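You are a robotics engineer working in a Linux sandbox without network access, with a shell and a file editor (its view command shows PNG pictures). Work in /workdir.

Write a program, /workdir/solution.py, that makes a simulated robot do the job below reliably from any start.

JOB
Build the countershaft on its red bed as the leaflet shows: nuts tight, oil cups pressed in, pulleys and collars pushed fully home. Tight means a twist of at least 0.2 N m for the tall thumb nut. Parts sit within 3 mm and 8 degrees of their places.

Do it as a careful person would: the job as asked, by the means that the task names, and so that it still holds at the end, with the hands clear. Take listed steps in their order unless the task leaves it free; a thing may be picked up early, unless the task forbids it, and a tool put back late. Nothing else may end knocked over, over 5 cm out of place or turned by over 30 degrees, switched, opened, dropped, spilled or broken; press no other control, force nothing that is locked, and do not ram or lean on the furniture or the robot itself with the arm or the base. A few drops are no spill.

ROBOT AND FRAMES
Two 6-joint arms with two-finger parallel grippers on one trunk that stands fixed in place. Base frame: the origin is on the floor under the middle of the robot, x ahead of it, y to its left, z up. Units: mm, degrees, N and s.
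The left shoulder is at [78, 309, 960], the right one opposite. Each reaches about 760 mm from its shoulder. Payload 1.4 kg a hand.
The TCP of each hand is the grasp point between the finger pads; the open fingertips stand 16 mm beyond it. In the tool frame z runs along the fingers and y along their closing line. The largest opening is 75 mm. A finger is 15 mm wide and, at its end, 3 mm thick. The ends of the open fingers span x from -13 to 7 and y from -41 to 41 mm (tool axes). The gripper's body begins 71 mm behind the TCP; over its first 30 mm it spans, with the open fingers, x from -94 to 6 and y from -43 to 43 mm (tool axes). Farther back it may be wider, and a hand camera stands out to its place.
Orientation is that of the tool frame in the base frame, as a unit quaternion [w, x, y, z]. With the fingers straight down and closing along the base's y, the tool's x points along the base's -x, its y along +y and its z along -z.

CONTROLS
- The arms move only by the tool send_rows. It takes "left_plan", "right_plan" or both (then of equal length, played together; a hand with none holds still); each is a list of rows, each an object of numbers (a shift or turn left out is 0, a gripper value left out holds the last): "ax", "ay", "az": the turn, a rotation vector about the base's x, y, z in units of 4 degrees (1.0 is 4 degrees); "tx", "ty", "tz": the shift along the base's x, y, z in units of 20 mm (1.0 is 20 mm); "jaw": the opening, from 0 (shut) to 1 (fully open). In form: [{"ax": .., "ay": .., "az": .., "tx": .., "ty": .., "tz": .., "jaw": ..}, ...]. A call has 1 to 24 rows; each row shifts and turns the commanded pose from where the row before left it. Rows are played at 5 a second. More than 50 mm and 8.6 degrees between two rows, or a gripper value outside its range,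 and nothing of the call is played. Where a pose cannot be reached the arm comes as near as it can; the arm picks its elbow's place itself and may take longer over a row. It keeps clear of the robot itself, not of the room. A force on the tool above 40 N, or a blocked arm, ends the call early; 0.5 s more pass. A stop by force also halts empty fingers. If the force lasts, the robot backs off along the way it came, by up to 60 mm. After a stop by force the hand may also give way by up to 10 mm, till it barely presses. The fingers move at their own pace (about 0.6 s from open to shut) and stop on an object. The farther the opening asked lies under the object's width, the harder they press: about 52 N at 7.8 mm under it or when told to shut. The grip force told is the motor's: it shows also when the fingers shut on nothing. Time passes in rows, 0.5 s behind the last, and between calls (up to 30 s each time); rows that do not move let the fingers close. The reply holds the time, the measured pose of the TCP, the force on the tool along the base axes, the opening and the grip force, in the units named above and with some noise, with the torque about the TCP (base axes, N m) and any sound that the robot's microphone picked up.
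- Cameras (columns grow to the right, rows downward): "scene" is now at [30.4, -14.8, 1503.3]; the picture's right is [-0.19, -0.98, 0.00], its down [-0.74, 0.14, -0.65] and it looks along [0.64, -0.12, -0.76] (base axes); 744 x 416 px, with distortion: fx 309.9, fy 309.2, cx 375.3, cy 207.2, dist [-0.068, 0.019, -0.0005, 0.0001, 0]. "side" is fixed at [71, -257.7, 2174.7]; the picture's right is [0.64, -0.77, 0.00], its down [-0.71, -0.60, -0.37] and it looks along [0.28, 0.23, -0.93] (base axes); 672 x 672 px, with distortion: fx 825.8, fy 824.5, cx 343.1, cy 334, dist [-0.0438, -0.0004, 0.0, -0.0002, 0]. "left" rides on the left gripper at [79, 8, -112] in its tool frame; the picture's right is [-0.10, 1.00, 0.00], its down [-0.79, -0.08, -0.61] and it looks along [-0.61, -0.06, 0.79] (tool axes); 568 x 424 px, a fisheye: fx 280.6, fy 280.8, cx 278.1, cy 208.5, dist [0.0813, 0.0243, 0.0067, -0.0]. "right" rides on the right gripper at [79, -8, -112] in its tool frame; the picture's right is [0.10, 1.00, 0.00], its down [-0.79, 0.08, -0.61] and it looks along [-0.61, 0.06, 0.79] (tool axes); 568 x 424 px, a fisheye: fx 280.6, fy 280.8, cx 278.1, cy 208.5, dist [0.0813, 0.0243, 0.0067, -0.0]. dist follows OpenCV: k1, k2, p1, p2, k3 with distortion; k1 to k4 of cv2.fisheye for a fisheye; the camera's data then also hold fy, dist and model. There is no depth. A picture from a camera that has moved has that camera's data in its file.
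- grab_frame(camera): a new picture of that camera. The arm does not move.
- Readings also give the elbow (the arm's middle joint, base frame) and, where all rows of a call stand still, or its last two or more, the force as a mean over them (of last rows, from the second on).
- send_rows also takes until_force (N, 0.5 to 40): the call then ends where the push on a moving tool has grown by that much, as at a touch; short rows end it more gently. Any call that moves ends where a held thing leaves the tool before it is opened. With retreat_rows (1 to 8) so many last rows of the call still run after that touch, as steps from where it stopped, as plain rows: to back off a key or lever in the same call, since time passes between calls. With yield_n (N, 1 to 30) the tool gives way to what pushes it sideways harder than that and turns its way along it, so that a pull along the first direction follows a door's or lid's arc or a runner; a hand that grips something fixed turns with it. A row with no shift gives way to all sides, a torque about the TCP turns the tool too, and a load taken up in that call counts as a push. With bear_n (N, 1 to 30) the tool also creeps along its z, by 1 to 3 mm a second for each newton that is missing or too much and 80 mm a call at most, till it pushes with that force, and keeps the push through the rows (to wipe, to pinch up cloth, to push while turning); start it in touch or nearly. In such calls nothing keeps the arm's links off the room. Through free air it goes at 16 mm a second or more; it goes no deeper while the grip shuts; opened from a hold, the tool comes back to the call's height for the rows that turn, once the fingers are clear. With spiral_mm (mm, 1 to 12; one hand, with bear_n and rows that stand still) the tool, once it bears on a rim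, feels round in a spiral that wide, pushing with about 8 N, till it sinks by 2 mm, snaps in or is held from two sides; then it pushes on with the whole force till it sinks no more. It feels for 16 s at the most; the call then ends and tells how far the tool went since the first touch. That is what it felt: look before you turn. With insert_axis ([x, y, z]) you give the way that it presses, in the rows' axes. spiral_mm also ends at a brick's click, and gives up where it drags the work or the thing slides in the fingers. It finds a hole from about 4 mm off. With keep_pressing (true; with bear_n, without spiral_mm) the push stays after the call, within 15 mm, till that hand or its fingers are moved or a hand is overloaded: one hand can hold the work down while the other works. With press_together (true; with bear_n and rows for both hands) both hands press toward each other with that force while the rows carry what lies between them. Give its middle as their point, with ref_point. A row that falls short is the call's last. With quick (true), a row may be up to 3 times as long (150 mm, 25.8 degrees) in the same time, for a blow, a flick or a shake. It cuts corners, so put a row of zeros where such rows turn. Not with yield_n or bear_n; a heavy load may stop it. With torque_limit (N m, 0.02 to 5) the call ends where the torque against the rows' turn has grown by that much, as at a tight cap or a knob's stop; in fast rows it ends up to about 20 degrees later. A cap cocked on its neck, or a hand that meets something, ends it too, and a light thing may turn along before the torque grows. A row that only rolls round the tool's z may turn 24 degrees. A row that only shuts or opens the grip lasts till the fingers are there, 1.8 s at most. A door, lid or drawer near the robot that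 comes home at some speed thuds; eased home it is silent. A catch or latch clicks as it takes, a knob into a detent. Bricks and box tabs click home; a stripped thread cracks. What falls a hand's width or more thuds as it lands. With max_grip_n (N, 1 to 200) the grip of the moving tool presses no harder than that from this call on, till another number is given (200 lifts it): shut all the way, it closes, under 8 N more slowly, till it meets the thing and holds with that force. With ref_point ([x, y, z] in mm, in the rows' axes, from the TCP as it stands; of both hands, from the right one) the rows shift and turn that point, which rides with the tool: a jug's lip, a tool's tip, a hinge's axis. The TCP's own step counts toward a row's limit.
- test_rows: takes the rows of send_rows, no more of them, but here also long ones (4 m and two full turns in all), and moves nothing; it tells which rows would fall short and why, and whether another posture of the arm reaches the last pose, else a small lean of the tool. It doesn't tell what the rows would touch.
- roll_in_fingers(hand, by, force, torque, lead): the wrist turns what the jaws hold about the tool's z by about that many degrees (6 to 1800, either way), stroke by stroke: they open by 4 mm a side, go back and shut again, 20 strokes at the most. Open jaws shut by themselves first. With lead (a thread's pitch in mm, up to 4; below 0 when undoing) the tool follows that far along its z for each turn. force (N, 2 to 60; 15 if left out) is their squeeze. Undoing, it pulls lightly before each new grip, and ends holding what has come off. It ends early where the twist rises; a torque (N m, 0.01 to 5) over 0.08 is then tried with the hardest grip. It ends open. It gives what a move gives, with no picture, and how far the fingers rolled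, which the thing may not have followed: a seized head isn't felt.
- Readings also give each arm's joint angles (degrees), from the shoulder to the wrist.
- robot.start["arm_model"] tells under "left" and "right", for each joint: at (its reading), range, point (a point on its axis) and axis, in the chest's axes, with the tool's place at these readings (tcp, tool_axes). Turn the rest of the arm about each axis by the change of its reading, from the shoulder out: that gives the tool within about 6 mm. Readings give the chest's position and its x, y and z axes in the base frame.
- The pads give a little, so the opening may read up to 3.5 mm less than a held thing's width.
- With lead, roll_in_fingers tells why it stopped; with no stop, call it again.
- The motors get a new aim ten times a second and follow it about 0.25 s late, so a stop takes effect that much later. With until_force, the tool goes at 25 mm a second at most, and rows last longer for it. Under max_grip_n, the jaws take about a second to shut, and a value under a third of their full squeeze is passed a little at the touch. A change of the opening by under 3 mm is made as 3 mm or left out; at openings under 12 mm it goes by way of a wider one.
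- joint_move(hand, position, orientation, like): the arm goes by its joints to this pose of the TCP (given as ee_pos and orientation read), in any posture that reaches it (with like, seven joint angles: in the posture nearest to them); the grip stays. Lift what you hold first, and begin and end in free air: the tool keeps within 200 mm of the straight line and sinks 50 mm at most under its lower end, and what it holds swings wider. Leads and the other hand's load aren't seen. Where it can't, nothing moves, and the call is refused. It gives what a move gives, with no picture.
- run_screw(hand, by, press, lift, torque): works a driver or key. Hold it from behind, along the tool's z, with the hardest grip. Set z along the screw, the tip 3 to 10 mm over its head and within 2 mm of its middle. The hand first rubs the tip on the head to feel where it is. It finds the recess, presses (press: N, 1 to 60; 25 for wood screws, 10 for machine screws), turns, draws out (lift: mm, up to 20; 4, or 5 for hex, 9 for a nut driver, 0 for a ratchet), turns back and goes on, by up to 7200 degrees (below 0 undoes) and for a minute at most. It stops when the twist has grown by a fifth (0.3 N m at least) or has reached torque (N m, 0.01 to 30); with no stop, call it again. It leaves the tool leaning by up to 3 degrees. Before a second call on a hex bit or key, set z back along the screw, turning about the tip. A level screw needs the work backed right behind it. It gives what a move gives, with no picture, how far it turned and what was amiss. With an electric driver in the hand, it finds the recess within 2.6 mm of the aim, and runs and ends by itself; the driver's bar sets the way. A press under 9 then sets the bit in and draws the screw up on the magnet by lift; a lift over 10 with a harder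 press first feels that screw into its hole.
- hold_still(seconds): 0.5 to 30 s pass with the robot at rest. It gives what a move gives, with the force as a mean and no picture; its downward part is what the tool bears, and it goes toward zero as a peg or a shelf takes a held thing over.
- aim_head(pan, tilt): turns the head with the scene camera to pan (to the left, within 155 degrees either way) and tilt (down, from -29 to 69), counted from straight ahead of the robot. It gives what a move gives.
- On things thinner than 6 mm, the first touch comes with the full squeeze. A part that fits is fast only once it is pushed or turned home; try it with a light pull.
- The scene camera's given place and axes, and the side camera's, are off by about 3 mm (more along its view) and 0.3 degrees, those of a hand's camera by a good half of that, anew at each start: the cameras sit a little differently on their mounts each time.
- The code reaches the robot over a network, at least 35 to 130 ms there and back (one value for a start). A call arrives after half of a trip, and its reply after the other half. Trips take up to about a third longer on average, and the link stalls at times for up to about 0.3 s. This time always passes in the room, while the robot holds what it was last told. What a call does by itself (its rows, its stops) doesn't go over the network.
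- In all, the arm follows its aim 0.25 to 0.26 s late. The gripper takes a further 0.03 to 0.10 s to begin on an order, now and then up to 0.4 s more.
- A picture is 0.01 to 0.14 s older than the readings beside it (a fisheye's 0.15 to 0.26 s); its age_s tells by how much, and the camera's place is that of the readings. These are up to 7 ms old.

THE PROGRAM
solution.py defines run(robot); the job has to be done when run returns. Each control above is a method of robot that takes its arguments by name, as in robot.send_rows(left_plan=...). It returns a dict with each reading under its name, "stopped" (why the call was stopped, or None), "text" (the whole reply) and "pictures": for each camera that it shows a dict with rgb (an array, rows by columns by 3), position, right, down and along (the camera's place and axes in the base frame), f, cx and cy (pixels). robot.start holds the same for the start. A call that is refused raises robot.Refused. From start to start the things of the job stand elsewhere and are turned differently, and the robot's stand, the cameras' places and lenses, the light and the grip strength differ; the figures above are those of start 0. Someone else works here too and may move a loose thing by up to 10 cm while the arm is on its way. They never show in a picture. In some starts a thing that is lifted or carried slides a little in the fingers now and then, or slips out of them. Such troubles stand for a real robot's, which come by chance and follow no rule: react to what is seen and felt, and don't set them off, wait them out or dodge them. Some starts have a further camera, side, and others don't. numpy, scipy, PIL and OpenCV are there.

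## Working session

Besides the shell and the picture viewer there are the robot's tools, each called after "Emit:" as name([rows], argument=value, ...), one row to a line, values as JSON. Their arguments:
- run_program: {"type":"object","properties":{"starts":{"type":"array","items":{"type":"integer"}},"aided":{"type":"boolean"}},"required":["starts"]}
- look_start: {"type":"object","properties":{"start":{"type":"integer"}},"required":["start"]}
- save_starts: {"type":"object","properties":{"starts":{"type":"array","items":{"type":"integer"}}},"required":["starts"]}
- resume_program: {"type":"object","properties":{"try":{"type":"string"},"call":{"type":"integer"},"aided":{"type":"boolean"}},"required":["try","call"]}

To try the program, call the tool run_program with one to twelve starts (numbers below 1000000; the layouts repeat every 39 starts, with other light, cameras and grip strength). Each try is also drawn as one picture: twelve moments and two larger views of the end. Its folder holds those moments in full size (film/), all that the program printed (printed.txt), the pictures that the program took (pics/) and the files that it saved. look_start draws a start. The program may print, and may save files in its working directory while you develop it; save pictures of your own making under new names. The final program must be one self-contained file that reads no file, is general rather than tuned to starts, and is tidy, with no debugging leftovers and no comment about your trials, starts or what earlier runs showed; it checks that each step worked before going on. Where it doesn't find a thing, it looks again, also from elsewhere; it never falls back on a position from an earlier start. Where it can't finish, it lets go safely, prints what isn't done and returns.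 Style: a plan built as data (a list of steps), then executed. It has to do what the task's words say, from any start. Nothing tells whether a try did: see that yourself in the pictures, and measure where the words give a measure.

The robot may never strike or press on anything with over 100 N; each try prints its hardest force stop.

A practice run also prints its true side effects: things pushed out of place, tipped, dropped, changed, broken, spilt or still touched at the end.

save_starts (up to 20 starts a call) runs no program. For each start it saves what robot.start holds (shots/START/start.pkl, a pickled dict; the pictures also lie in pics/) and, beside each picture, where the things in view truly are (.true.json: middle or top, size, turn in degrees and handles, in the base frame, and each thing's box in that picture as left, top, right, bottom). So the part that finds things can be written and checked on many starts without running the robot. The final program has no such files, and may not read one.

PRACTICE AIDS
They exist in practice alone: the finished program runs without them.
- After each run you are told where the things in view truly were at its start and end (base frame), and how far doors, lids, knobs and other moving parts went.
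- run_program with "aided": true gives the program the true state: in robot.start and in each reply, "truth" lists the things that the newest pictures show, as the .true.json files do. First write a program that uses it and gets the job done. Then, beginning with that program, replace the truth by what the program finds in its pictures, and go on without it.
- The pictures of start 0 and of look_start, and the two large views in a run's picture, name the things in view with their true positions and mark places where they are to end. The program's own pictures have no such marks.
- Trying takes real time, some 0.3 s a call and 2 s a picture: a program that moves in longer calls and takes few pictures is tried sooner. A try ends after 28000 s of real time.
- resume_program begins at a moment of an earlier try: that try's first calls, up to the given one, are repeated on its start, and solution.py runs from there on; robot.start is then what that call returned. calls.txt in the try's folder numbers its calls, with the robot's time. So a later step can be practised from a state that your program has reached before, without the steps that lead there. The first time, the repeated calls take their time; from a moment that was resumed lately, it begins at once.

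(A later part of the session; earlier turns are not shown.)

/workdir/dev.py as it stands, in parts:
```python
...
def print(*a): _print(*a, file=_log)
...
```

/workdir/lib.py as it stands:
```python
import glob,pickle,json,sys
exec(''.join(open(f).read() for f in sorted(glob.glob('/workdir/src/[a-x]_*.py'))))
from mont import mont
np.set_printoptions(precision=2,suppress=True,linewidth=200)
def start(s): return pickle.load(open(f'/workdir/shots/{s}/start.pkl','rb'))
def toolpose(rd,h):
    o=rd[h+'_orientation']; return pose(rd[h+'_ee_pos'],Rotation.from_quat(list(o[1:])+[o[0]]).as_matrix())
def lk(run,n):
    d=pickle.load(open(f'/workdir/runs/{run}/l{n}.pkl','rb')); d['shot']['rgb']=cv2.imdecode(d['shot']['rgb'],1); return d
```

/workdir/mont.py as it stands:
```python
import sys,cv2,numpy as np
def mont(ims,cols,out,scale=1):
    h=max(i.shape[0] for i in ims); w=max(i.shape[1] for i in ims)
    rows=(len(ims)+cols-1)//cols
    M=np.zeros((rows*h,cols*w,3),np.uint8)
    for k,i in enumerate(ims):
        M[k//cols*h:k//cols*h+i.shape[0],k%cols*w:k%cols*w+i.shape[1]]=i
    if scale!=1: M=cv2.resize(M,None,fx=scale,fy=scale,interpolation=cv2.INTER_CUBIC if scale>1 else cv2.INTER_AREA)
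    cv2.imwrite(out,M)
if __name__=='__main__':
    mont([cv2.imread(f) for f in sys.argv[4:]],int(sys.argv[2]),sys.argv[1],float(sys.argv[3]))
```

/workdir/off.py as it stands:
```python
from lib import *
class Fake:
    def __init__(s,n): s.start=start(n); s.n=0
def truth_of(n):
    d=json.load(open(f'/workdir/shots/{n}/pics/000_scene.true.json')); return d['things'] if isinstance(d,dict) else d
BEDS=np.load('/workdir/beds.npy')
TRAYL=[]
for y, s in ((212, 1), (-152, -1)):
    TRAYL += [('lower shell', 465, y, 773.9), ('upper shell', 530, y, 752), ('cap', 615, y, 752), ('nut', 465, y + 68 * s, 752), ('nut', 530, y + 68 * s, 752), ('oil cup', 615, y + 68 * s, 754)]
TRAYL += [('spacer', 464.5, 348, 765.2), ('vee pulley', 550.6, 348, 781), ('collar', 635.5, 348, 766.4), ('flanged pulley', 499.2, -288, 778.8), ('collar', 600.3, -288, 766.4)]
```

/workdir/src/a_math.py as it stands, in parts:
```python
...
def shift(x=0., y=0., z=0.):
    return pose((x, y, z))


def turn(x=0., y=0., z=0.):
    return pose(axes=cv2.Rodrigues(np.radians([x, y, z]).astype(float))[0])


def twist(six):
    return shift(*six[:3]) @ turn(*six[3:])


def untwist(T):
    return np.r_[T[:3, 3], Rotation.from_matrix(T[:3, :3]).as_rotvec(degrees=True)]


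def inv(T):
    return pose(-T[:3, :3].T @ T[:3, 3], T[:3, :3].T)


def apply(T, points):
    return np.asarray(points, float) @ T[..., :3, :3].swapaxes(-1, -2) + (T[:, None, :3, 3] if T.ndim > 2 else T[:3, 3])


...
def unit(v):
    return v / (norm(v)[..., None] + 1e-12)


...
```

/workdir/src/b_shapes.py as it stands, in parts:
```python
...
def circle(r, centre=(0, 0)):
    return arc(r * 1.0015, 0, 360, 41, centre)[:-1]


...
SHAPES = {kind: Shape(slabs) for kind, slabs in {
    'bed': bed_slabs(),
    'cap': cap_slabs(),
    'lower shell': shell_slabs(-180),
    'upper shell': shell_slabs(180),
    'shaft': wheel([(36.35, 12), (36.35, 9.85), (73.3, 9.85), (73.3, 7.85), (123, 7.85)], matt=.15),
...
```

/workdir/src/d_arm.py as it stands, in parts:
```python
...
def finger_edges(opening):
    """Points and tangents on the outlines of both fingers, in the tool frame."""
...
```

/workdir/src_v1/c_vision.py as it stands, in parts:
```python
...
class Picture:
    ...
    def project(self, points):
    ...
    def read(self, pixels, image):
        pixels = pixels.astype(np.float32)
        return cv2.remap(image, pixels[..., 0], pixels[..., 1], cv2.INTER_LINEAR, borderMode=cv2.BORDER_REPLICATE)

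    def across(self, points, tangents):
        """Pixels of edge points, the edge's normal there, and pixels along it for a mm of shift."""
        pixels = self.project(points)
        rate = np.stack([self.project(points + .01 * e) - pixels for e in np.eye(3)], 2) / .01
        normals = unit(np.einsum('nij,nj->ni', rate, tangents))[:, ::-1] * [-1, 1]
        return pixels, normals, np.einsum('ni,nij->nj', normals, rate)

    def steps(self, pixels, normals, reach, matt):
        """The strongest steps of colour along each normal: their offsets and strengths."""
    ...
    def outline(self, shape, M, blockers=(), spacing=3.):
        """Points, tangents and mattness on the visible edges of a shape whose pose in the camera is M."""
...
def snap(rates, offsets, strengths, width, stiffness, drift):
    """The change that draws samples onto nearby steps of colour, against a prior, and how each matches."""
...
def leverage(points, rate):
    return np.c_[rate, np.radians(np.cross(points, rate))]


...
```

```bash
cd /workdir; for s in 1 22 25 7; do echo "--- $s"; grep -v "^  look\|air\|nudge\|  T " runs/029_start$s/log.txt | cut -c1-130 | uniq | grep -v "tilts \[\]\|take \|opening" ; done | head -220
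```

```text
--- 1
== left lower shell left score -5.2 [465.02 212.12 773.9 ] z [ 0.73 -0.   -0.68] [ 0.68  0.26 -0.68] c 24 t 35.4
      tilts [(213, 796, 0)]
      tilts [(83, 822, 6)]
      tilts [(77, 802, 6)]
  peck 1 -6.7 [0.02 0.15 0.  ] part [ 0.07  0.13  3.47 -0.06  0.1  -0.  ]
  laid [ 1.   -0.52 -1.69 -0.5   0.12 -0.17]
      tilts [(78, 797, 7)]
  gauge lower shell 0.81 [-0.04  0.07 -1.53  0.09  5.99 -0.12]
CHECKPOINT s0 call 57 clock 76.7 real 99
== right lower shell right score -5.5 [ 465.01 -151.99  773.9 ] z [ 0.77 -0.   -0.64] [ 0.71  0.28 -0.64] c 57 t 76.7
      tilts [(78, 797, 7)]
      tilts [(78, 797, 7)]
      tilts [(78, 797, 7), (-152, 794, 0)]
      tilts [(78, 797, 7), (-35, 820, 3)]
      tilts [(78, 797, 7), (-26, 797, 3)]
  peck 0 -9.7 [-1.88 -0.56  0.  ] part [-1.96  0.16  0.48 -0.1   0.39 -0.19]
  laid [-2.4  -0.09  0.15 -0.24  0.45 -0.19]
      tilts [(78, 797, 7), (-26, 797, 3)]
  gauge lower shell 0.78 [ 0.02 -0.33 -0.25 -0.19 -1.28  0.09]
CHECKPOINT s1 call 90 clock 120.7 real 166
== shaft left score -4.6 [488.21  32.29 773.71] z [ 0.1  -0.72 -0.68] [ 0.42 -0.59 -0.68] c 90 t 120.7
      tilts [(78, 797, 7), (-26, 797, 3)]
      tilts [(78, 797, 7), (-26, 797, 3)]
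      tilts [(78, 797, 7), (-26, 797, 3)]
      tilts [(77, 797, 2), (-26, 797, 6)]
  peck 3 -6.8 [-0.26 -0.42  0.  ] part [-0.4  -0.29  0.22  0.42  0.58 -0.02]
  laid [-0.77 -0.33  0.11  0.54  0.53 -0.06]
      tilts [(78, 797, 3), (-26, 797, 7)]
  gauge shaft 0.73 [-0.11 -0.1  -0.11  0.13 -0.   -0.16]
CHECKPOINT s2 call 121 clock 169.8 real 230
== left upper shell left score -5.2 [529.83 211.89 752.  ] z [ 0.73 -0.   -0.68] [ 0.68  0.27 -0.68] c 121 t 169.8
      tilts [(78, 797, 3), (-26, 797, 7)]
      tilts [(78, 797, 3), (-26, 797, 7)]
      tilts [(78, 797, 3), (208, 793, 179), (-26, 797, 7)]
      tilts [(78, 797, 3), (84, 836, 180), (-26, 797, 7)]
      tilts [(78, 797, 2), (79, 815, 180), (-26, 797, 7)]
  peck 0 -6.1 [-1.41 -0.6   0.  ] part [-1.53 -0.05  0.22  0.12  0.42 -0.  ]
  laid [-2.84 -0.29 -0.33 -0.19  0.67 -0.17]
      tilts [(77, 797, 0), (77, 814, 180), (-25, 797, 7)]
  gauge upper shell 0.77 [-0.24  0.08 -0.38  0.12  0.69 -0.34]
CHECKPOINT s3 call 148 clock 205.6 real 279
== right upper shell right score -5.2 [ 530.   -151.95  752.  ] z [ 0.73  0.   -0.68] [ 0.68  0.26 -0.68] c 148 t 205.6
      tilts [(77, 797, 0), (77, 814, 180), (-25, 797, 7)]
      tilts [(77, 797, 0), (77, 814, 180), (-25, 797, 7)]
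      tilts [(77, 797, 0), (77, 814, 180), (-25, 797, 7), (-149, 789, 180)]
      tilts [(77, 797, 0), (77, 814, 180), (-25, 797, 7), (-35, 829, 177)]
      tilts [(78, 797, 1), (77, 814, 179), (-26, 797, 1), (-26, 815, 177)]
  peck 0 -4.9 [-1.97 -0.87  0.  ] part [-2.16 -0.1   1.43 -0.03  0.63 -0.29]
  laid [-3.31  0.79  0.67 -0.17  0.77 -0.12]
      tilts [(78, 797, 1), (77, 814, 179), (-26, 797, 3), (-25, 814, 177)]
  gauge upper shell 0.74 [-0.19  0.46 -0.46 -0.2   1.67  0.23]
CHECKPOINT s4 call 186 clock 255.2 real 352
== left cap left score -5.2 [614.83 211.75 752.  ] z [ 0.73 -0.   -0.68] [ 0.68  0.26 -0.68] c 186 t 255.2
      tilts [(78, 797, 1), (77, 814, 179), (-26, 797, 3), (-25, 814, 177)]
      tilts [(78, 797, 1), (77, 814, 179), (-26, 797, 3), (-25, 814, 177)]
      tilts [(78, 797, 1), (77, 814, 179), (-26, 797, 3), (-25, 814, 177)]
      tilts [(78, 797, 1), (77, 814, 179), (-26, 797, 5), (-25, 814, 175)]
  peck 2 -17.4 [-1.18 -0.11  0.  ] part [-1.14  0.32  8.62  0.91  0.94  0.24]
  laid [-1.76 -1.11  0.06  0.71  1.04  0.11]
      tilts [(77, 797, 1), (77, 814, 179), (-26, 797, 6), (-25, 814, 174)]
  gauge cap 0.75 [ 0.03 -0.27  0.04  0.05 -0.18  0.4 ]
CHECKPOINT s5 call 213 clock 295.1 real 424
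== right cap right score -5.2 [ 614.76 -152.    752.  ] z [ 0.73 -0.   -0.68] [ 0.68  0.26 -0.68] c 213 t 295.1
      tilts [(77, 797, 1), (77, 814, 179), (-26, 797, 6), (-25, 814, 174)]
      tilts [(77, 797, 1), (77, 814, 179), (-26, 797, 6), (-25, 814, 174)]
      tilts [(77, 797, 1), (77, 814, 179), (-26, 797, 6), (-25, 814, 174)]
  peck 2 -17.5 [-0.69 -0.5   0.  ] part [-0.83 -0.22  8.5  -0.    1.41 -0.24]
  laid [-0.64 -0.62  0.24 -0.13  1.41 -0.36]
      tilts [(77, 797, 1), (77, 814, 179), (-26, 797, 5), (-25, 814, 175)]
  gauge cap 0.77 [-0.04 -0.07  0.36  1.12 -0.44 -0.59]
CHECKPOINT s6 call 242 clock 337.9 real 509
--- 22
== left lower shell left score -4.3 [466.21 210.99 773.9 ] z [ 0.62  0.   -0.79] [ 0.58 -0.2  -0.79] c 24 t 35.2
      tilts [(209, 795, 0)]
      tilts [(82, 820, 0)]
      tilts [(93, 797, 1)]
  peck 4 -10.5 [0.46 0.48 0.  ] part [ 0.28  0.6  -0.33 -0.13  0.69 -0.22]
  laid [-0.29  0.48 -1.31 -0.15  0.74 -0.23]
      tilts [(93, 797, 1)]
  gauge lower shell 0.75 [-0.16 -0.07 -0.23  0.12  1.62 -0.05]
CHECKPOINT s0 call 54 clock 80.7 real 118
== right lower shell right score -6.3 [ 464.76 -152.04  773.9 ] z [ 0.77  0.   -0.64] [ 0.72 -0.25 -0.64] c 54 t 80.7
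      tilts [(93, 797, 1)]
      tilts [(93, 797, 1)]
      tilts [(93, 797, 1), (-151, 795, 0)]
      tilts [(93, 797, 1), (-19, 820, 3)]
      tilts [(93, 797, 3), (-12, 797, 3)]
  peck 0 -9.9 [-1.73  1.04  0.  ] part [-1.97  0.43  0.27  0.   -0.14 -0.23]
  laid [-2.28  0.97 -0.65 -0.02 -0.01 -0.09]
      tilts [(93, 797, 4), (-12, 797, 4)]
  gauge lower shell 0.8 [-0.24 -0.52  1.23 -0.19  5.62  0.09]
CHECKPOINT s1 call 78 clock 116.2 real 172
== shaft left score -4.2 [476.95  30.33 773.43] z [ 0.57 -0.   -0.82] [ 0.54 -0.19 -0.82] c 78 t 116.2
      tilts [(93, 797, 4), (-12, 797, 4)]
      tilts [(93, 797, 4), (-12, 797, 4)]
      tilts [(93, 797, 4), (-12, 797, 4)]
      tilts [(93, 797, 5), (-12, 797, 5)]
      tilts [(93, 797, 4), (-12, 797, 7)]
  peck 1 -7.4 [0.23 0.03 0.  ] part [ 0.2   0.11 -0.39 -0.06  0.3  -0.04]
  laid [ 0.15 -0.49 -1.09 -0.08  0.43 -0.11]
      tilts [(93, 797, 5), (-12, 797, 7)]
  gauge shaft 0.65 [ 0.85 -0.52 -1.85 -0.74 -0.   -0.7 ]
CHECKPOINT s2 call 104 clock 158.4 real 225
== left upper shell left score -4.3 [530.93 210.92 752.  ] z [ 0.62  0.   -0.79] [ 0.58 -0.2  -0.79] c 104 t 158.4
      tilts [(93, 797, 5), (-12, 797, 7)]
      tilts [(93, 797, 5), (-12, 797, 7)]
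      tilts [(93, 797, 5), (211, 790, 180), (-12, 797, 7)]
TROUBLE left upper shell the left arm cannot reach the place of the upper shell
CHECKPOINT trouble call 116 clock 176.4 real 245
--- 25
== left lower shell left score -4.8 [464.52 212.14 773.9 ] z [ 0.66 -0.   -0.75] [ 0.57  0.32 -0.75] c 24 t 36.0
      tilts [(211, 794, 0)]
      tilts [(94, 819, 2)]
      tilts [(84, 797, 1)]
  peck 2 -10.3 [-0.79 -0.92  0.  ] part [-1.14 -0.43 -0.06  0.36  0.44  0.22]
  laid [-1.36 -1.06 -0.38  0.27  0.59  0.12]
      tilts [(84, 797, 4)]
  gauge lower shell 0.76 [-0.08  0.33 -0.28  0.09  3.86 -0.08]
CHECKPOINT s0 call 51 clock 73.2 real 103
== right lower shell right score -6.0 [ 465.76 -151.54  773.9 ] z [ 0.77 -0.   -0.64] [ 0.67  0.37 -0.64] c 51 t 73.2
      tilts [(84, 797, 4)]
      tilts [(84, 797, 4)]
      tilts [(84, 797, 4), (-156, 796, 0)]
   ! send_rows ['stopped in row 5 (right hand): the held thing left the tool; the commanded pose is now the measured one']
TROUBLE right lower shell the right arm was stopped: stopped in row 5 (right hand): the held thing left the tool; the commanded po
CHECKPOINT trouble call 66 clock 95.7 real 131
--- 7
== left lower shell left score -4.7 [465.09 212.01 773.9 ] z [ 0.66  0.   -0.75] [ 0.62 -0.22 -0.75] c 24 t 35.1
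      tilts [(213, 797, 0)]
      tilts [(71, 821, 0)]
      tilts [(62, 806, 1)]
  peck 1 -2.0 [ 0.89 -0.52  0.  ] part [ 1.02 -0.18  8.16  0.43 -0.43  0.37]
      tilts [(62, 806, 1)]
  peck 4 -2.0 [ 1.07 -0.09  0.  ] part [ 1.03  0.29  8.21  0.34 -0.48  0.31]
      tilts [(62, 806, 1)]
  peck 7 -2.0 [ 0.9  -0.76  0.  ] part [ 1.11 -0.4   8.24  0.64 -0.02  0.34]
      tilts [(60, 806, 1)]
  peck 8 -1.9 [ 0.41 -2.28  0.  ] part [ 1.17 -2.01  8.27  0.7  -0.27  0.34]
      tilts [(61, 806, 0)]
  peck 9 -2.0 [ 1.11 -0.51  0.  ] part [ 1.22 -0.09  8.22  0.42 -0.39  0.2 ]
      tilts [(63, 806, 0)]
  peck 10 -2.0 [1.89 1.18 0.  ] part [ 1.37  1.76  8.22  0.37 -0.26  0.31]
      tilts [(61, 806, 1)]
  peck 11 -1.9 [ 1.36 -0.46  0.  ] part [ 1.44  0.03  8.34  0.3  -1.11  0.28]
      tilts [(62, 806, 1)]
  peck 13 -2.0 [1.71 0.2  0.  ] part [ 1.53  0.77  8.18  0.47 -0.56  0.19]
      tilts [(60, 806, 0)]
  peck 15 -2.1 [ 1.32 -1.23  0.  ] part [ 1.66 -0.7   8.15  0.58 -0.2   0.4 ]
TROUBLE left lower shell the lower shell does not go in
CHECKPOINT trouble call 105 clock 152.0 real 258
```

```bash
cd /workdir; grep -n "look\|opening\|take" runs/029_start7/log.txt | head -24 | cut -c1-160; tail -25 runs/029_start22/log.txt | head -10 | cut -c1-160; python3 mont.py v/m.jpg 2 0.5 runs/029_start7/o11.jpg runs/029_start7/o13.jpg runs/029_start7/o14.jpg runs/029_start7/o16.jpg
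```

```text
1:  look 1 c3 l m0.81 d [-1.   2.2  1.5 -1.5 -0.4 -1.7] p 1.0
3:  look 2 c4 l m0.80 d [ 0.9  0.3 -0.2  0.2 -0.1  0.2] p 1.0
5:  look 3 c6 l m0.79 d [ 0.5  0.  -0.5 -0.   0.   0.2] p 0.4
7:  look 4 c10 r m0.79 d [ 0.1 -2.1 -3.7 -0.4  1.7  1. ] p 1.0
9:  look 5 c11 r m0.78 d [-0. -0.  0.  0. -0.  0.] p 1.0
11:  look 6 c13 r m0.76 d [-0.2 -1.  -0.5 -0.   0.   0.1] p 0.7
13:  look 7 c16 l m0.81 d [ 0.8 -1.1 -0.4 -0.2 -0.2 -0. ] p 1.0
15:  look 8 c18 l m0.80 d [-0.8  0.   0.   0.   0.2 -0. ] p -1.0
17:  look 9 c21 r m0.76 d [ 1.   1.  -0.1 -0.1 -0.3 -0.1] p 1.0
19:  look 10 c23 r m0.79 d [-0.7 -0.4  0.2 -0.   0.3 -0. ] p -1.0
22:  look 11 c27 l m0.78 d [-0.1  0.1  0.8  0.1 -0.  -0.1] p -1.0
24:  look 12 c29 l m0.76 d [-0.1  0.   0.  -0.   0.1 -0.1] p -1.0
26:  take lower shell True [-0.8 -0.4  0.1  0.2  0.1 -0.2] c 30
27:  look 13 c32 l m0.76 d [ 0.1 -0.  -0.2 -0.   0.   0.1] p 1.0
29:  opening 34.6 53.9 hold off [ 0.3 -2.5 -0.2 -0.1 -0.3 -0.8]
30:  look 14 c34 l m0.76 d [-0.2 -0.7  0.  -0.  -0.1 -0. ] p -0.9 held 0.71 [ 0.   0.1  0.3 -0.1  0.3  0.2]
32:  look 15 c38 l m0.74 d [ 0.5  1.1 -1.9  0.2  0.3  0.1] p 1.0 held 0.7 [-0.1  0.3  0.   0.  -0.2  0. ]
36:  look 16 c45 l m0.74 d [ 0.6  0.9  0.4 -0.  -0.   0.1] p 0.5 held 0.75 [-0.1  0.3  0.   0.  -0.2  0. ]
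42:  look 17 c55 l m0.73 d [-0.4 -1.3  0.6 -0.  -0.1 -0. ] p 1.0 held 0.79 [-0.1  0.2 -0.   0.  -0.1  0. ]
48:  look 18 c65 l m0.73 d [ 0.3  0.7  0.   0.  -0.   0. ] p 0.5 held 0.75 [-0.1  0.3  0.1  0.  -0.1  0. ]
52:  look 19 c71 l m0.73 d [ 0.2  1.2 -0.8  0.1  0.2  0.1] p -0.1 held 0.72 [-0.1  0.2  0.1  0.  -0.1  0. ]
56:  look 20 c77 l m0.73 d [-0.9 -2.7  0.5  0.  -0.  -0.2] p 1.0 held 0.75 [-0.   0.2  0.1  0.  -0.   0. ]
60:  look 21 c83 l m0.73 d [-0.   0.   0.5 -0.1 -0.1 -0. ] p 1.0 held 0.76 [-0.1  0.2  0.1 -0.   0.   0. ]
64:  look 22 c89 l m0.74 d [ 0.5  0.9 -0.9  0.  -0.   0.1] p 0.9 held 0.74 [-0.1  0.3  0.1 -0.   0.  -0. ]
      tilts [(93, 797, 5), (-12, 797, 7)]
  take upper shell True [-0.6 -1.2  0.5 -0.1  0.2 -0.4] c 112
  look 34 c114 l m0.68 d [-0.2 -0.2 -0.2 -0.   0.  -0. ] p -1.0
      tilts [(93, 797, 5), (-12, 797, 7)]
  opening 34.6 55.0 hold off [ 0.1  0.5 -0.6 -0.6 -0.   0.4]
  look 35 c116 l m0.68 d [-0.3  0.  -0.1 -0.  -0.  -0. ] p -1.0 held 0.56 [-0.1  0.   0.3  0.  -8.3  0.1]
      tilts [(93, 797, 5), (211, 790, 180), (-12, 797, 7)]
TROUBLE left upper shell the left arm cannot reach the place of the upper shell
CHECKPOINT trouble call 116 clock 176.4 real 245
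  T countershaft bed [ 0.  0. 46.] 0.0 0
```

View /workdir/v/m.jpg

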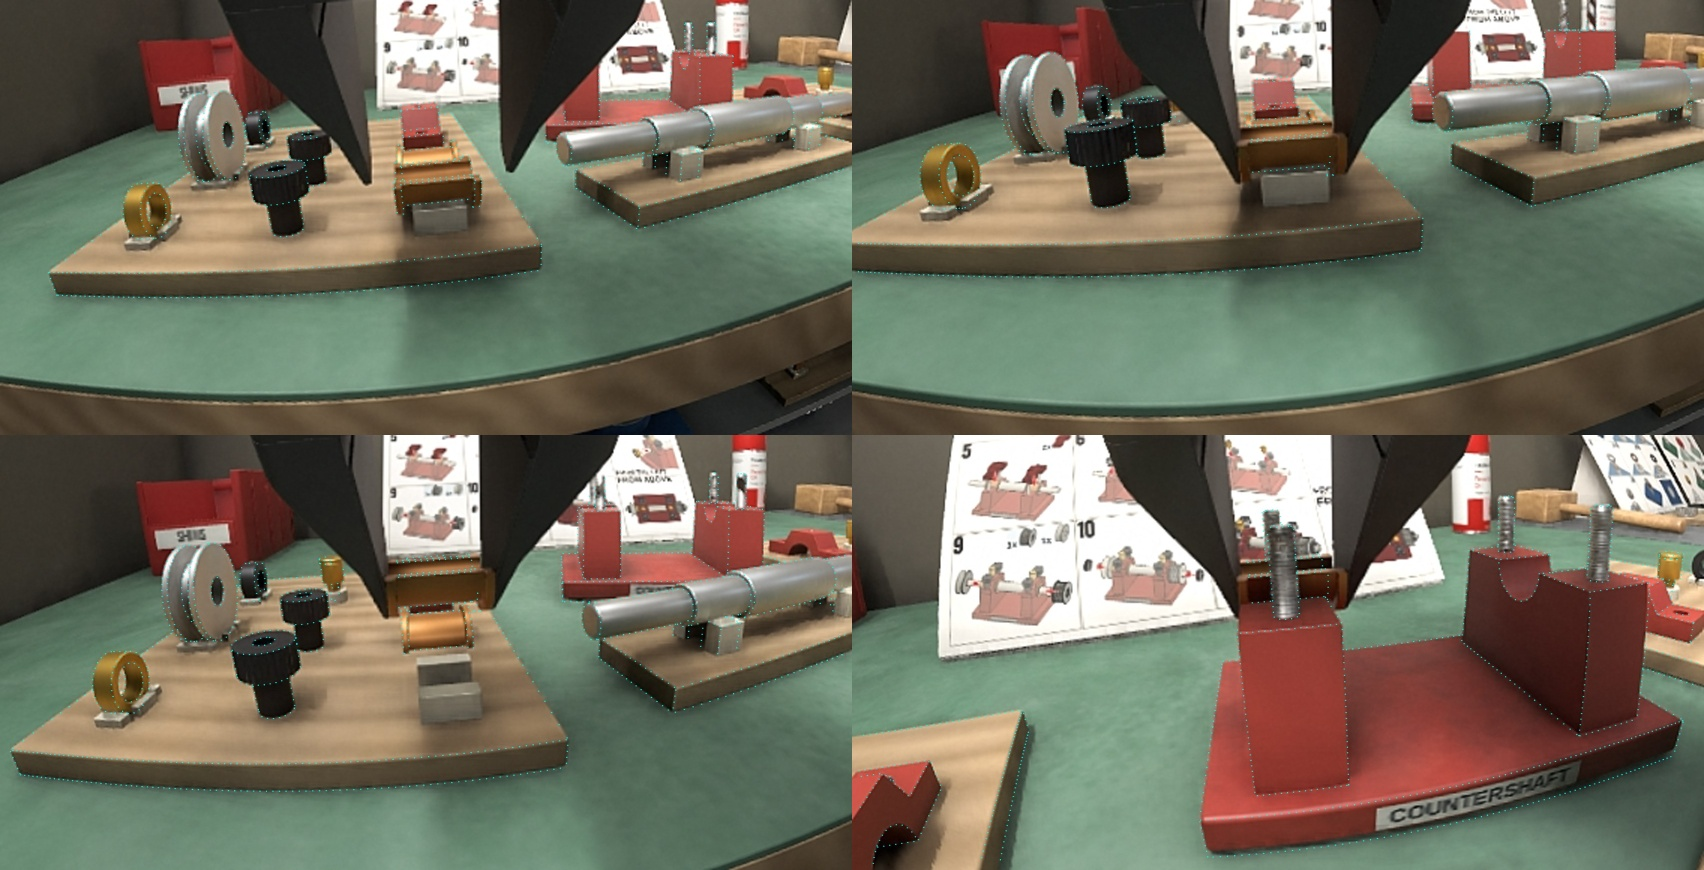

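```bash
cd /workdir; cat > t.py <<'E'
from off import *
ims=[]
for run,n in (('029_start7',13),('029_start7',14),('029_start22',35),('029_start1',14)):
    d=lk(run,n); p=Picture(d['shot']); im=cv2.resize(p.rgb[110:260,200:360,::-1].copy(),None,fx=5,fy=5,interpolation=cv2.INTER_CUBIC)
    pts,_=finger_edges(d['opening'])
    for u,v in p.project(apply(inv(d['mount']),pts)): cv2.circle(im,(int((u-200+.5)*5),int((v-110+.5)*5)),1,(0,255,0),-1)
    if d['held']:
        M=inv(d['mount'])@d['held'][1]; o=p.outline(SHAPES[d['held'][0]],M)[0]
        for u,v in p.project(apply(M,o)): cv2.circle(im,(int((u-200+.5)*5),int((v-110+.5)*5)),1,(255,255,0),-1)
        print(run,n,untwist(d['held'][1]))
    print(run,n,d['opening'],untwist(d['mount']))
    ims.append((255*(im[::-1,::-1]/255)**.7).astype(np.uint8))
cv2.imwrite('v/m.jpg',np.vstack([np.hstack(ims[:2]),np.hstack(ims[2:])]))
E
python3 t.py
```

```text
029_start7 13 34.6 [  81.25    9.48 -115.07  -28.45  -31.41   91.89]
029_start7 14 [  -7.62    2.63    5.22   -0.97 -138.68    0.49]
029_start7 14 34.6 [  81.25    9.48 -115.07  -28.45  -31.41   91.89]
029_start22 35 [  -0.3    -0.38   28.7     0.75 -141.99    0.52]
029_start22 35 34.6 [  76.99    7.04 -108.7   -28.51  -31.39   91.82]
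029_start1 14 [  -8.58   -0.83    6.51    0.04 -133.41   -1.18]
029_start1 14 34.8 [  79.61    8.35 -111.66  -28.46  -31.49   91.6 ]
```

View /workdir/v/m.jpg

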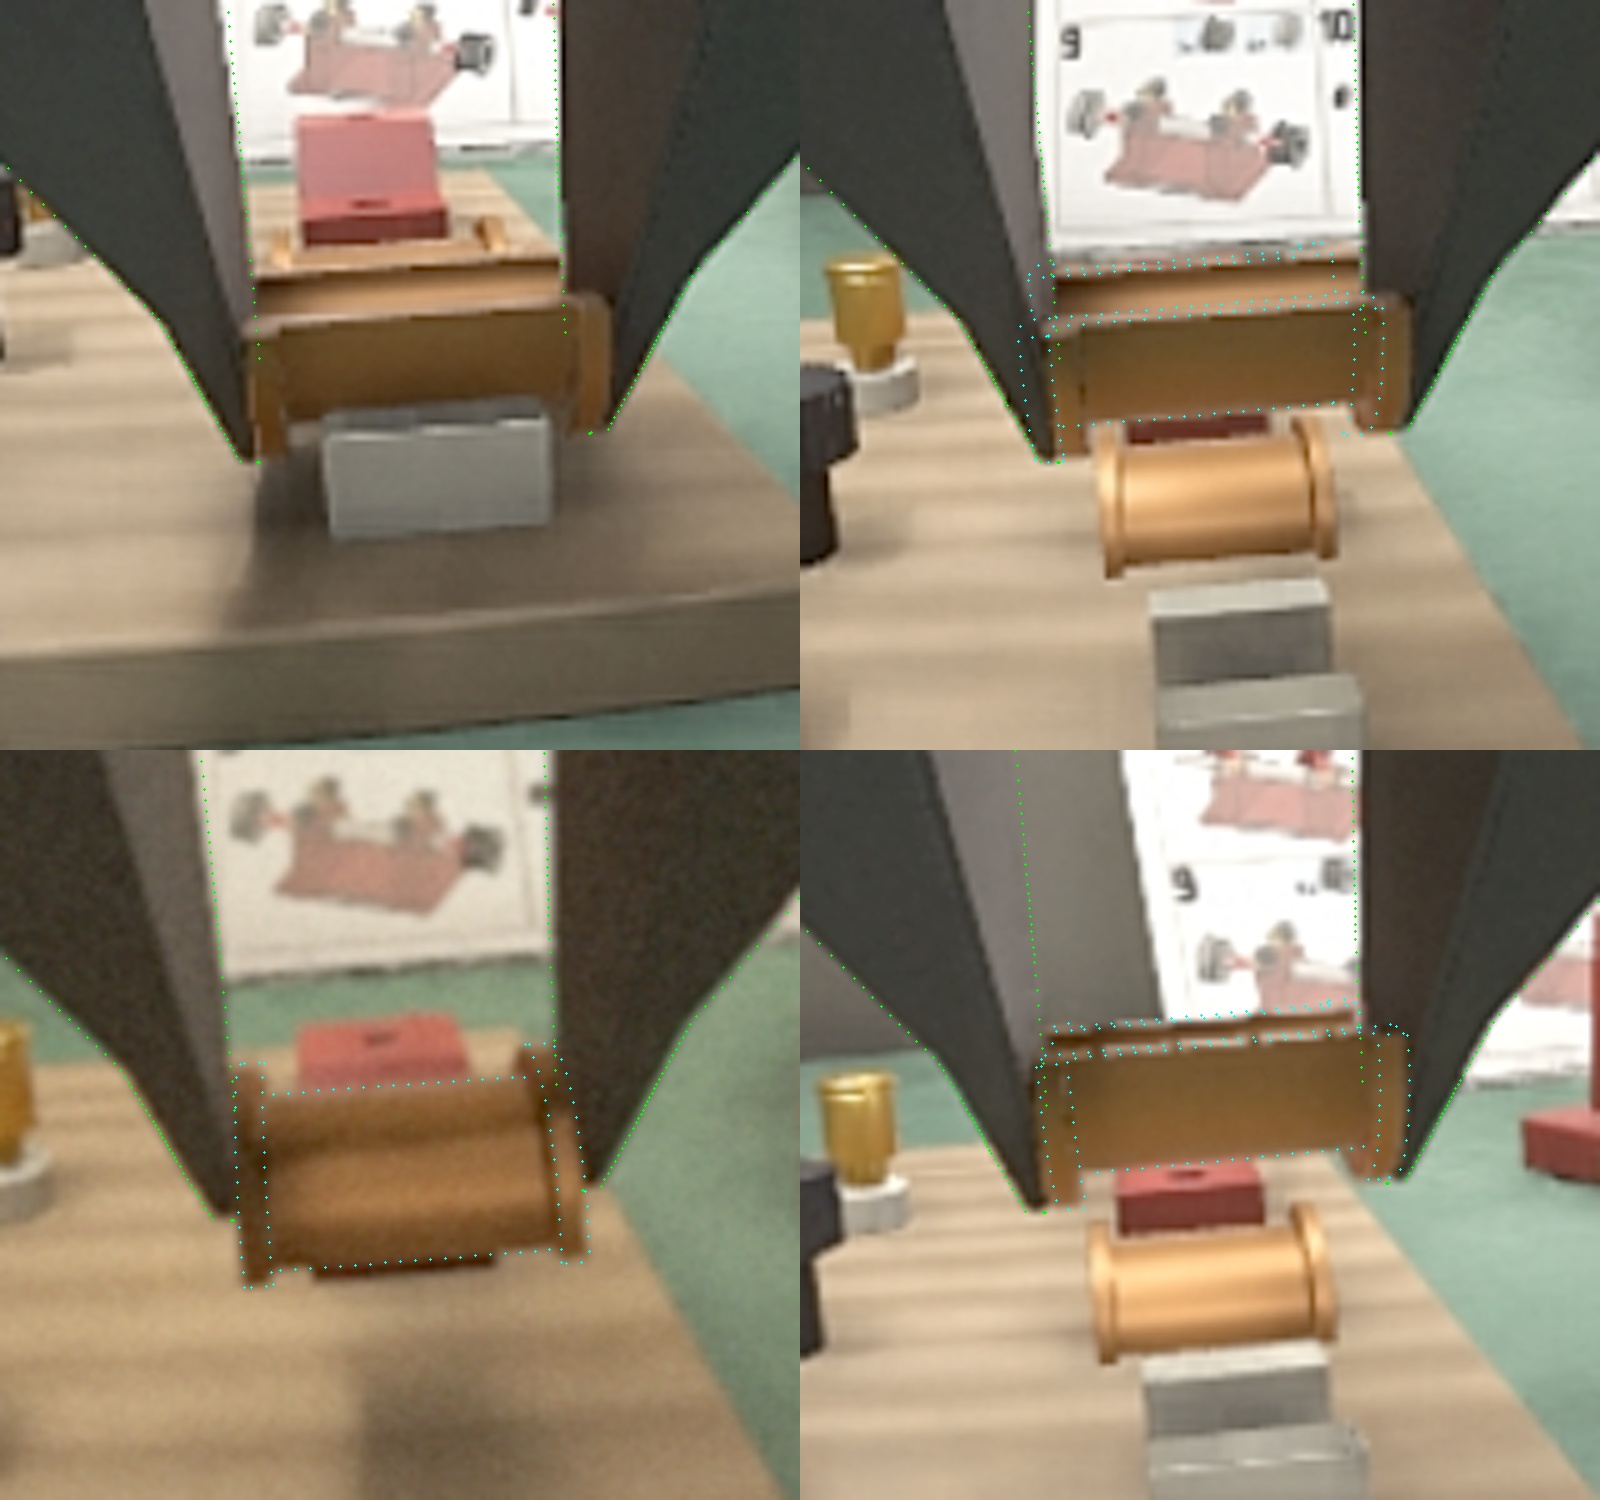

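```bash
cd /workdir; cat > t.py <<'E'
from off import *
ims=[]
for run,n,y in (('028_start25',62,55),('028_start25',66,55),('028_start25',73,55),('028_start25',80,55),('028_start25',88,55),('028_start25',57,55),('028_start25',57,-55),('028_start25',80,-55)):
    d=lk(run,n); p=Picture(d['shot']); bed=[T for k,T,s in d['things'] if k=='bed'][0]
    cam=d['after']@d['mount']; c=apply(inv(cam)@bed,[[0,y,66]]); u,v=p.project(c)[0].astype(int); print(n,apply(inv(bed),cam[:3,3]),u,v)
    im=cv2.copyMakeBorder(p.rgb[:,:,::-1],50,50,50,50,0)[v:v+100,u:u+100]
    im=cv2.resize(im.copy(),None,fx=4,fy=4,interpolation=cv2.INTER_CUBIC)
    ims.append((255*(im[::-1,::-1]/255)**.7).astype(np.uint8))
cv2.imwrite('v/m.jpg',np.vstack([np.hstack(ims[:4]),np.hstack(ims[4:])]))
print(truth_of(1)[1])
E
python3 t.py
```

```text
62 [-77.76 137.58 182.92] 221 47
66 [-115.07   46.74  117.82] 276 83
73 [-121.85  138.3   128.03] 241 89
80 [-44.91 200.25 205.19] 318 114
88 [-79.97 207.78 167.9 ] 315 106
57 [-188.15  -58.28  118.87] 421 159
57 [-188.15  -58.28  118.87] 275 140
80 [-44.91 200.25 205.19] 297 187
{'name': 'bearing shell', 'centre': [465.0, 212.0, 765.0], 'size': [35.0, 35.0, 17.0], 'yaw': -90.0, 'tilt': 0, 'foot_top_z': [756.0, 774.0], 'box': [346, 201, 362, 215]}
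```

View /workdir/v/m.jpg

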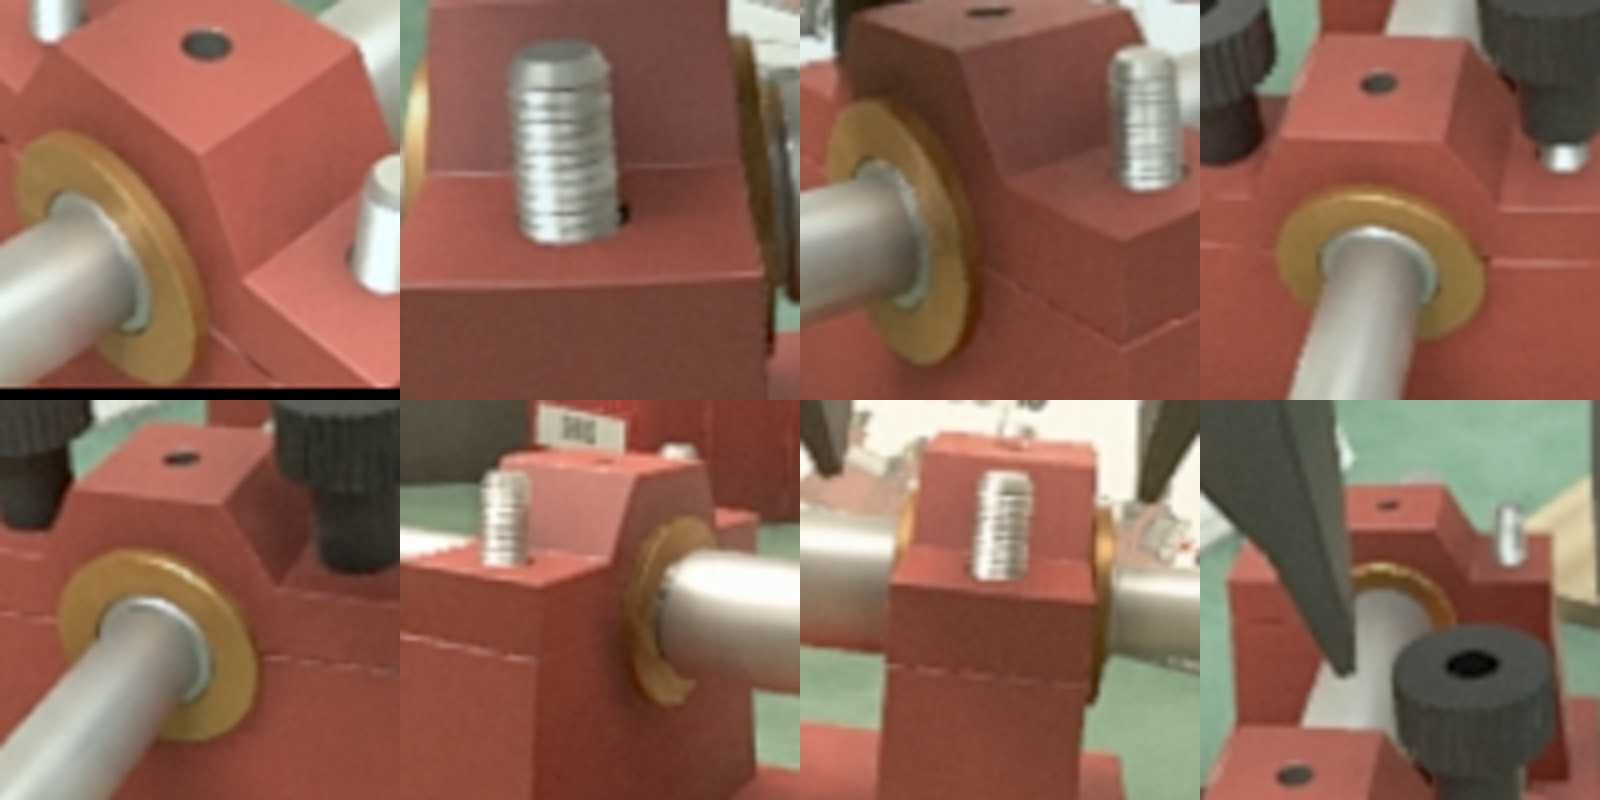

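```bash
cd /workdir; cp -r src src_v2; cat > t.py <<'E'
from off import *
import re,time
def refine(p,shape,M,P,slack,widths,blockers=()):
    stiff=1/np.maximum(slack,1e-3)**2; drift=np.zeros(6)
    for w in widths:
        pts,tan,matt=p.outline(shape,M,blockers,2)
        px,nr,rate=p.across(apply(M,pts),tan@M[:3,:3].T)
        ch,m=snap(leverage(apply(inv(P),pts),rate@(M@P)[:3,:3]),*p.steps(px,nr,2.5*w,matt),w,stiff,drift); drift+=ch
        M=M@P@twist(ch)@inv(P)
    return M,m.mean(),len(m)
for run in sorted(glob.glob('runs/029*')):
    L=open(run+'/log.txt').read().split('\n'); g0=None
    for i,l in enumerate(L):
        m=re.match(r'  look (\d+)',l)
        if not m: continue
        d=lk(run[5:],int(m.group(1)))
        if not d['held'] or 'shell' not in d['held'][0]: g0=None; continue
        kind,grip=d['held']
        if g0 is None:
            g0=grip.copy(); g0[1,3]=0; r=untwist(g0@turn(y=180))[3:]; s=np.sign(g0[1,1]); 
            R=g0[:3,:3]; y=np.array([0,s,0.]); z=unit(R[:,2]*[1,0,1]); g0[:3,:3]=np.c_[np.cross(y,z),y,z]
        p=Picture(d['shot']); cam=d['after']@d['mount']; sh=SHAPES[kind]
        bl=[(SHAPES[k],inv(cam)@T) for k,T,s in d['things'] if k in('bed','shaft')]
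        P=inv(g0)@shift(z=11); M0=inv(d['mount'])@g0; res=[]
        for x in (-2,0,2):
            for z in (-2,0,2):
                for a in (-8,-4,0,4,8):
                    M,mt,n=refine(p,sh,M0@P@shift(x,0,z)@turn(y=a)@inv(P),P,np.array([1,.1,1,.1,3,.1]),(1.3,.9,.7),bl)
                    u=untwist(inv(P)@inv(M0)@M@P); tl=np.degrees(np.arccos((cam@M)[2,2]))
                    res.append((mt,u[0],u[2],u[4],tl,n))
        res=np.array(res); o=np.argsort(-res[:,0]); keep=[]
        for k in o:
            if all(np.abs((res[k]-res[j])[1:4]*[1,1,.4]).max()>.8 for j in keep): keep.append(k)
        print(run[8:],m.group(1),kind[:3],L[i+1].strip()[6:][-34:].rjust(34),'| 0:',res[22,:5].round(2),'| best',*[res[k,:5].round(2) for k in keep[:2]])
E
time python3 t.py | cut -c1-220
```

```text
_start1 14 low                    [(213, 796, 0)] | 0: [ 0.73  0.44 -0.39  0.59  0.48] | best [ 0.73  0.73 -0.92  1.02  0.65] [ 0.73  2.12 -0.03  7.44  6.86]
_start1 15 low                     [(83, 822, 6)] | 0: [ 0.72  0.16 -0.07  0.46  5.84] | best [ 0.72  0.17 -0.11  0.56  5.74] [ 0.7  -0.43  1.86  7.03  1.26]
_start1 16 low                     [(77, 802, 6)] | 0: [ 0.69  0.07 -0.16  0.44  6.48] | best [ 0.83  2.16 -1.52  7.04  0.65] [ 0.82  1.4  -0.47  6.96  0.63]
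_start1 21 low     [(78, 797, 7), (-152, 794, 0)] | 0: [ 0.75  0.09 -0.05 -0.03  0.64] | best [ 0.75 -0.1   0.26 -0.27  0.61] [ 0.74  0.48 -0.57 -0.05  0.64]
_start1 22 low      [(78, 797, 7), (-35, 820, 3)] | 0: [ 0.73  0.21 -0.27 -0.64  3.22] | best [ 0.75  0.27 -0.33 -0.71  3.29] [ 0.74  0.61 -1.11  7.35  4.89]
_start1 23 low      [(78, 797, 7), (-26, 797, 3)] | 0: [ 0.83  0.13 -0.15 -0.03  2.86] | best [ 0.84  0.65 -0.78 -0.27  3.09] [ 0.83 -0.75  0.92  0.19  2.64]
_start1 35 upp ), (208, 793, 179), (-26, 797, 7)] | 0: [ 0.73 -1.01  1.23 -0.33  0.82] | best [ 0.74 -1.61  2.33 -0.9   1.1 ] [ 0.74 -1.03  1.21 -0.13  0.8 ]
_start1 36 upp 3), (84, 836, 180), (-26, 797, 7)] | 0: [ 0.69 -1.27  1.99 -1.1   0.87] | best [ 0.72 -1.73  2.83 -1.38  1.11] [ 0.7  -1.37  1.95 -0.54  0.52]
_start1 37 upp 2), (79, 815, 180), (-26, 797, 7)] | 0: [ 0.58 -1.12  1.14  0.23  0.64] | best [ 0.61  0.5   1.02 -4.43  4.25] [ 0.61 -0.12  2.05 -4.7   4.52]
_start1 42 upp , (-25, 797, 7), (-149, 789, 180)] | 0: [ 0.68 -1.98  1.1  -2.94  3.62] | best [ 0.69 -1.97  1.13 -3.1   3.78] [ 0.67 -2.27  3.13 15.03 14.38]
_start1 43 upp ), (-25, 797, 7), (-35, 829, 177)] | 0: [ 0.75 -2.14  1.85  0.52  2.43] | best [ 0.78 -2.53  2.45  0.62  2.53] [ 0.75 -2.05  1.49  0.99  2.9 ]
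_start1 44 upp ), (-26, 797, 1), (-26, 815, 177)] | 0: [ 0.68 -0.72  1.41 -3.21  1.26] | best [ 0.7  -2.5   1.98  2.07  4.16] [ 0.69 -0.81  1.04 -2.03  0.5 ]
_start22 14 low                    [(209, 795, 0)] | 0: [ 0.62  1.24 -0.94  1.92  0.2 ] | best [ 0.64  1.59 -1.54  1.63  0.19] [ 0.63  0.85 -0.52  1.49  0.3 ]
_start22 15 low                     [(82, 820, 0)] | 0: [ 0.65  1.37 -1.19  1.52  0.18] | best [ 0.66  1.55 -1.44  1.6   0.28] [ 0.65  0.98 -0.61  1.44  0.08]
_start22 16 low                     [(93, 797, 1)] | 0: [ 0.65  0.68 -0.23  1.68  0.75] | best [ 0.66  1.05 -0.7   1.86  0.92] [0.65 0.13 0.55 1.69 0.76]
_start22 21 low     [(93, 797, 1), (-151, 795, 0)] | 0: [ 0.66  0.94 -1.18  0.14  3.46] | best [ 0.69  0.93 -0.4   3.31  6.6 ] [0.69 0.4  0.41 3.24 6.53]
_start22 22 low      [(93, 797, 1), (-19, 820, 3)] | 0: [ 0.63  0.26 -0.67  0.13  0.91] | best [0.72 0.67 0.29 4.4  4.66] [ 0.7  -0.08  1.32 -3.66  3.59]
_start22 23 low      [(93, 797, 3), (-12, 797, 3)] | 0: [ 0.77  0.07 -0.31 -0.04  0.78] | best [ 0.79 -0.1  -0.09  0.02  0.74] [ 0.79  0.65 -1.11  0.03  0.74]
_start22 35 upp ), (211, 790, 180), (-12, 797, 7)] | 0: [ 0.58 -0.07 -0.05  0.07  0.14] | best [ 0.59  0.22 -0.63  0.06  0.16] [ 0.59 -0.41  0.6  -0.34  0.58]
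_start25 14 low                    [(211, 794, 0)] | 0: [ 0.76 -0.37  0.24 -0.95   nan] | best [ 0.77 -0.37  0.24 -0.93   nan] [ 0.7   2.67  1.89 13.22 14.06]
_start25 15 low                     [(94, 819, 2)] | 0: [ 0.64 -0.52  0.39 -1.45  0.57] | best [ 0.68  2.62  2.27 13.17 15.18] [ 0.65 -1.02  1.1  -1.55  0.47]
_start25 16 low                     [(84, 797, 1)] | 0: [ 0.71 -0.41  0.29 -1.27  0.38] | best [ 0.74 -1.18  1.32 -1.46  0.2 ] [ 0.72 -0.34  0.2  -1.25  0.4 ]
_start25 21 low     [(84, 797, 4), (-156, 796, 0)] | 0: [ 0.65  0.31 -0.36  0.28  3.44] | best [ 0.7  -0.7   2.28 -3.22  0.49] [0.7  0.11 0.81 3.65 6.8 ]
_start7 14 low                    [(213, 797, 0)] | 0: [0.72 0.2  0.14 0.48  nan] | best [0.72 0.16 0.18 0.46  nan] [ 0.7   0.58 -0.62 -0.29   nan]
_start7 15 low                     [(71, 821, 0)] | 0: [ 0.74  0.52 -0.61 -0.5    nan] | best [ 0.75  0.47 -0.55 -0.59   nan] [ 0.73  1.07 -1.35 -0.24   nan]
_start7 16 low                     [(62, 806, 1)] | 0: [ 0.79  0.52 -0.59 -0.4   0.27] | best [ 0.82  2.98 -0.25 12.91 12.49] [ 0.8   0.3  -0.33 -0.5   0.48]
_start7 17 low                     [(62, 806, 1)] | 0: [ 0.81  0.51 -0.71 -0.2    nan] | best [ 0.83  2.86 -0.34 12.97 12.6 ] [ 0.81  0.55 -0.75 -0.15   nan]
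_start7 18 low                     [(62, 806, 1)] | 0: [ 0.78  0.45 -0.61 -0.13   nan] | best [ 0.81  2.84 -0.26 12.97 13.18] [ 0.81  0.29 -0.37 -0.14   nan]
_start7 19 low                     [(60, 806, 1)] | 0: [ 0.77  0.52 -0.69 -0.15   nan] | best [ 0.79  2.93 -0.38 13.   13.04] [ 0.78  0.35 -0.44 -0.12   nan]
_start7 20 low                     [(61, 806, 0)] | 0: [ 0.76  0.44 -0.63 -0.22   nan] | best [ 0.79  2.99 -0.5  13.06 12.98] [ 0.79  2.38  0.36 12.97 12.9 ]
_start7 21 low                     [(63, 806, 0)] | 0: [ 0.8   0.48 -0.67 -0.28   nan] | best [ 0.82  2.97 -0.44 12.85 12.87] [ 0.81  2.88  0.58 10.8  10.82]
_start7 22 low                     [(61, 806, 1)] | 0: [ 0.8   0.45 -0.65 -0.2   0.66] | best [ 0.8   0.39 -0.59 -0.24  0.72] [ 0.8   3.   -0.56 12.97 12.14]
_start7 23 low                     [(62, 806, 1)] | 0: [ 0.77  0.42 -0.64 -0.21   nan] | best [ 0.8   2.83 -0.34 13.   12.74] [ 0.78  2.22  0.48 12.97 12.71]
_start7 24 low                     [(60, 806, 0)] | 0: [ 0.75  0.55 -0.75 -0.21   nan] | best [ 0.79  2.85 -0.35 13.08 13.22] [ 0.76  0.35 -0.46 -0.17   nan]/workdir/t.py:29: RuntimeWarning: invalid value encountered in arccos
  u=untwist(inv(P)@inv(M0)@M@P); tl=np.degrees(np.arccos((cam@M)[2,2]))

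real	0m11.795s
user	0m11.615s
sys	0m0.121s
```

```bash
cd /workdir; cat > t.py <<'E'
from off import *
ims=[]
for run,n in (('029_start1',7),('029_start22',7),('029_start25',9),('029_start7',10)):
    d=lk(run,n); p=Picture(d['shot']); rgb=p.rgb[:290].astype(np.float32)
    L=np.log(cv2.GaussianBlur(rgb,(0,0),.8)+8)
    a=(L[...,0]-L[...,1]); b=(L[...,1]-L[...,2]); l=L.mean(2)
    vis=np.dstack([128+200*b-60,128+70*(l-4.5),128+200*a]).clip(0,255).astype(np.uint8)
    ims.append(np.hstack([p.rgb[:290,:,::-1][::-1,::-1],vis[::-1,::-1]]))
cv2.imwrite('v/m.jpg',cv2.resize(np.vstack(ims),None,fx=1.3,fy=1.3))
E
python3 t.py
```

```text
(no output)
```

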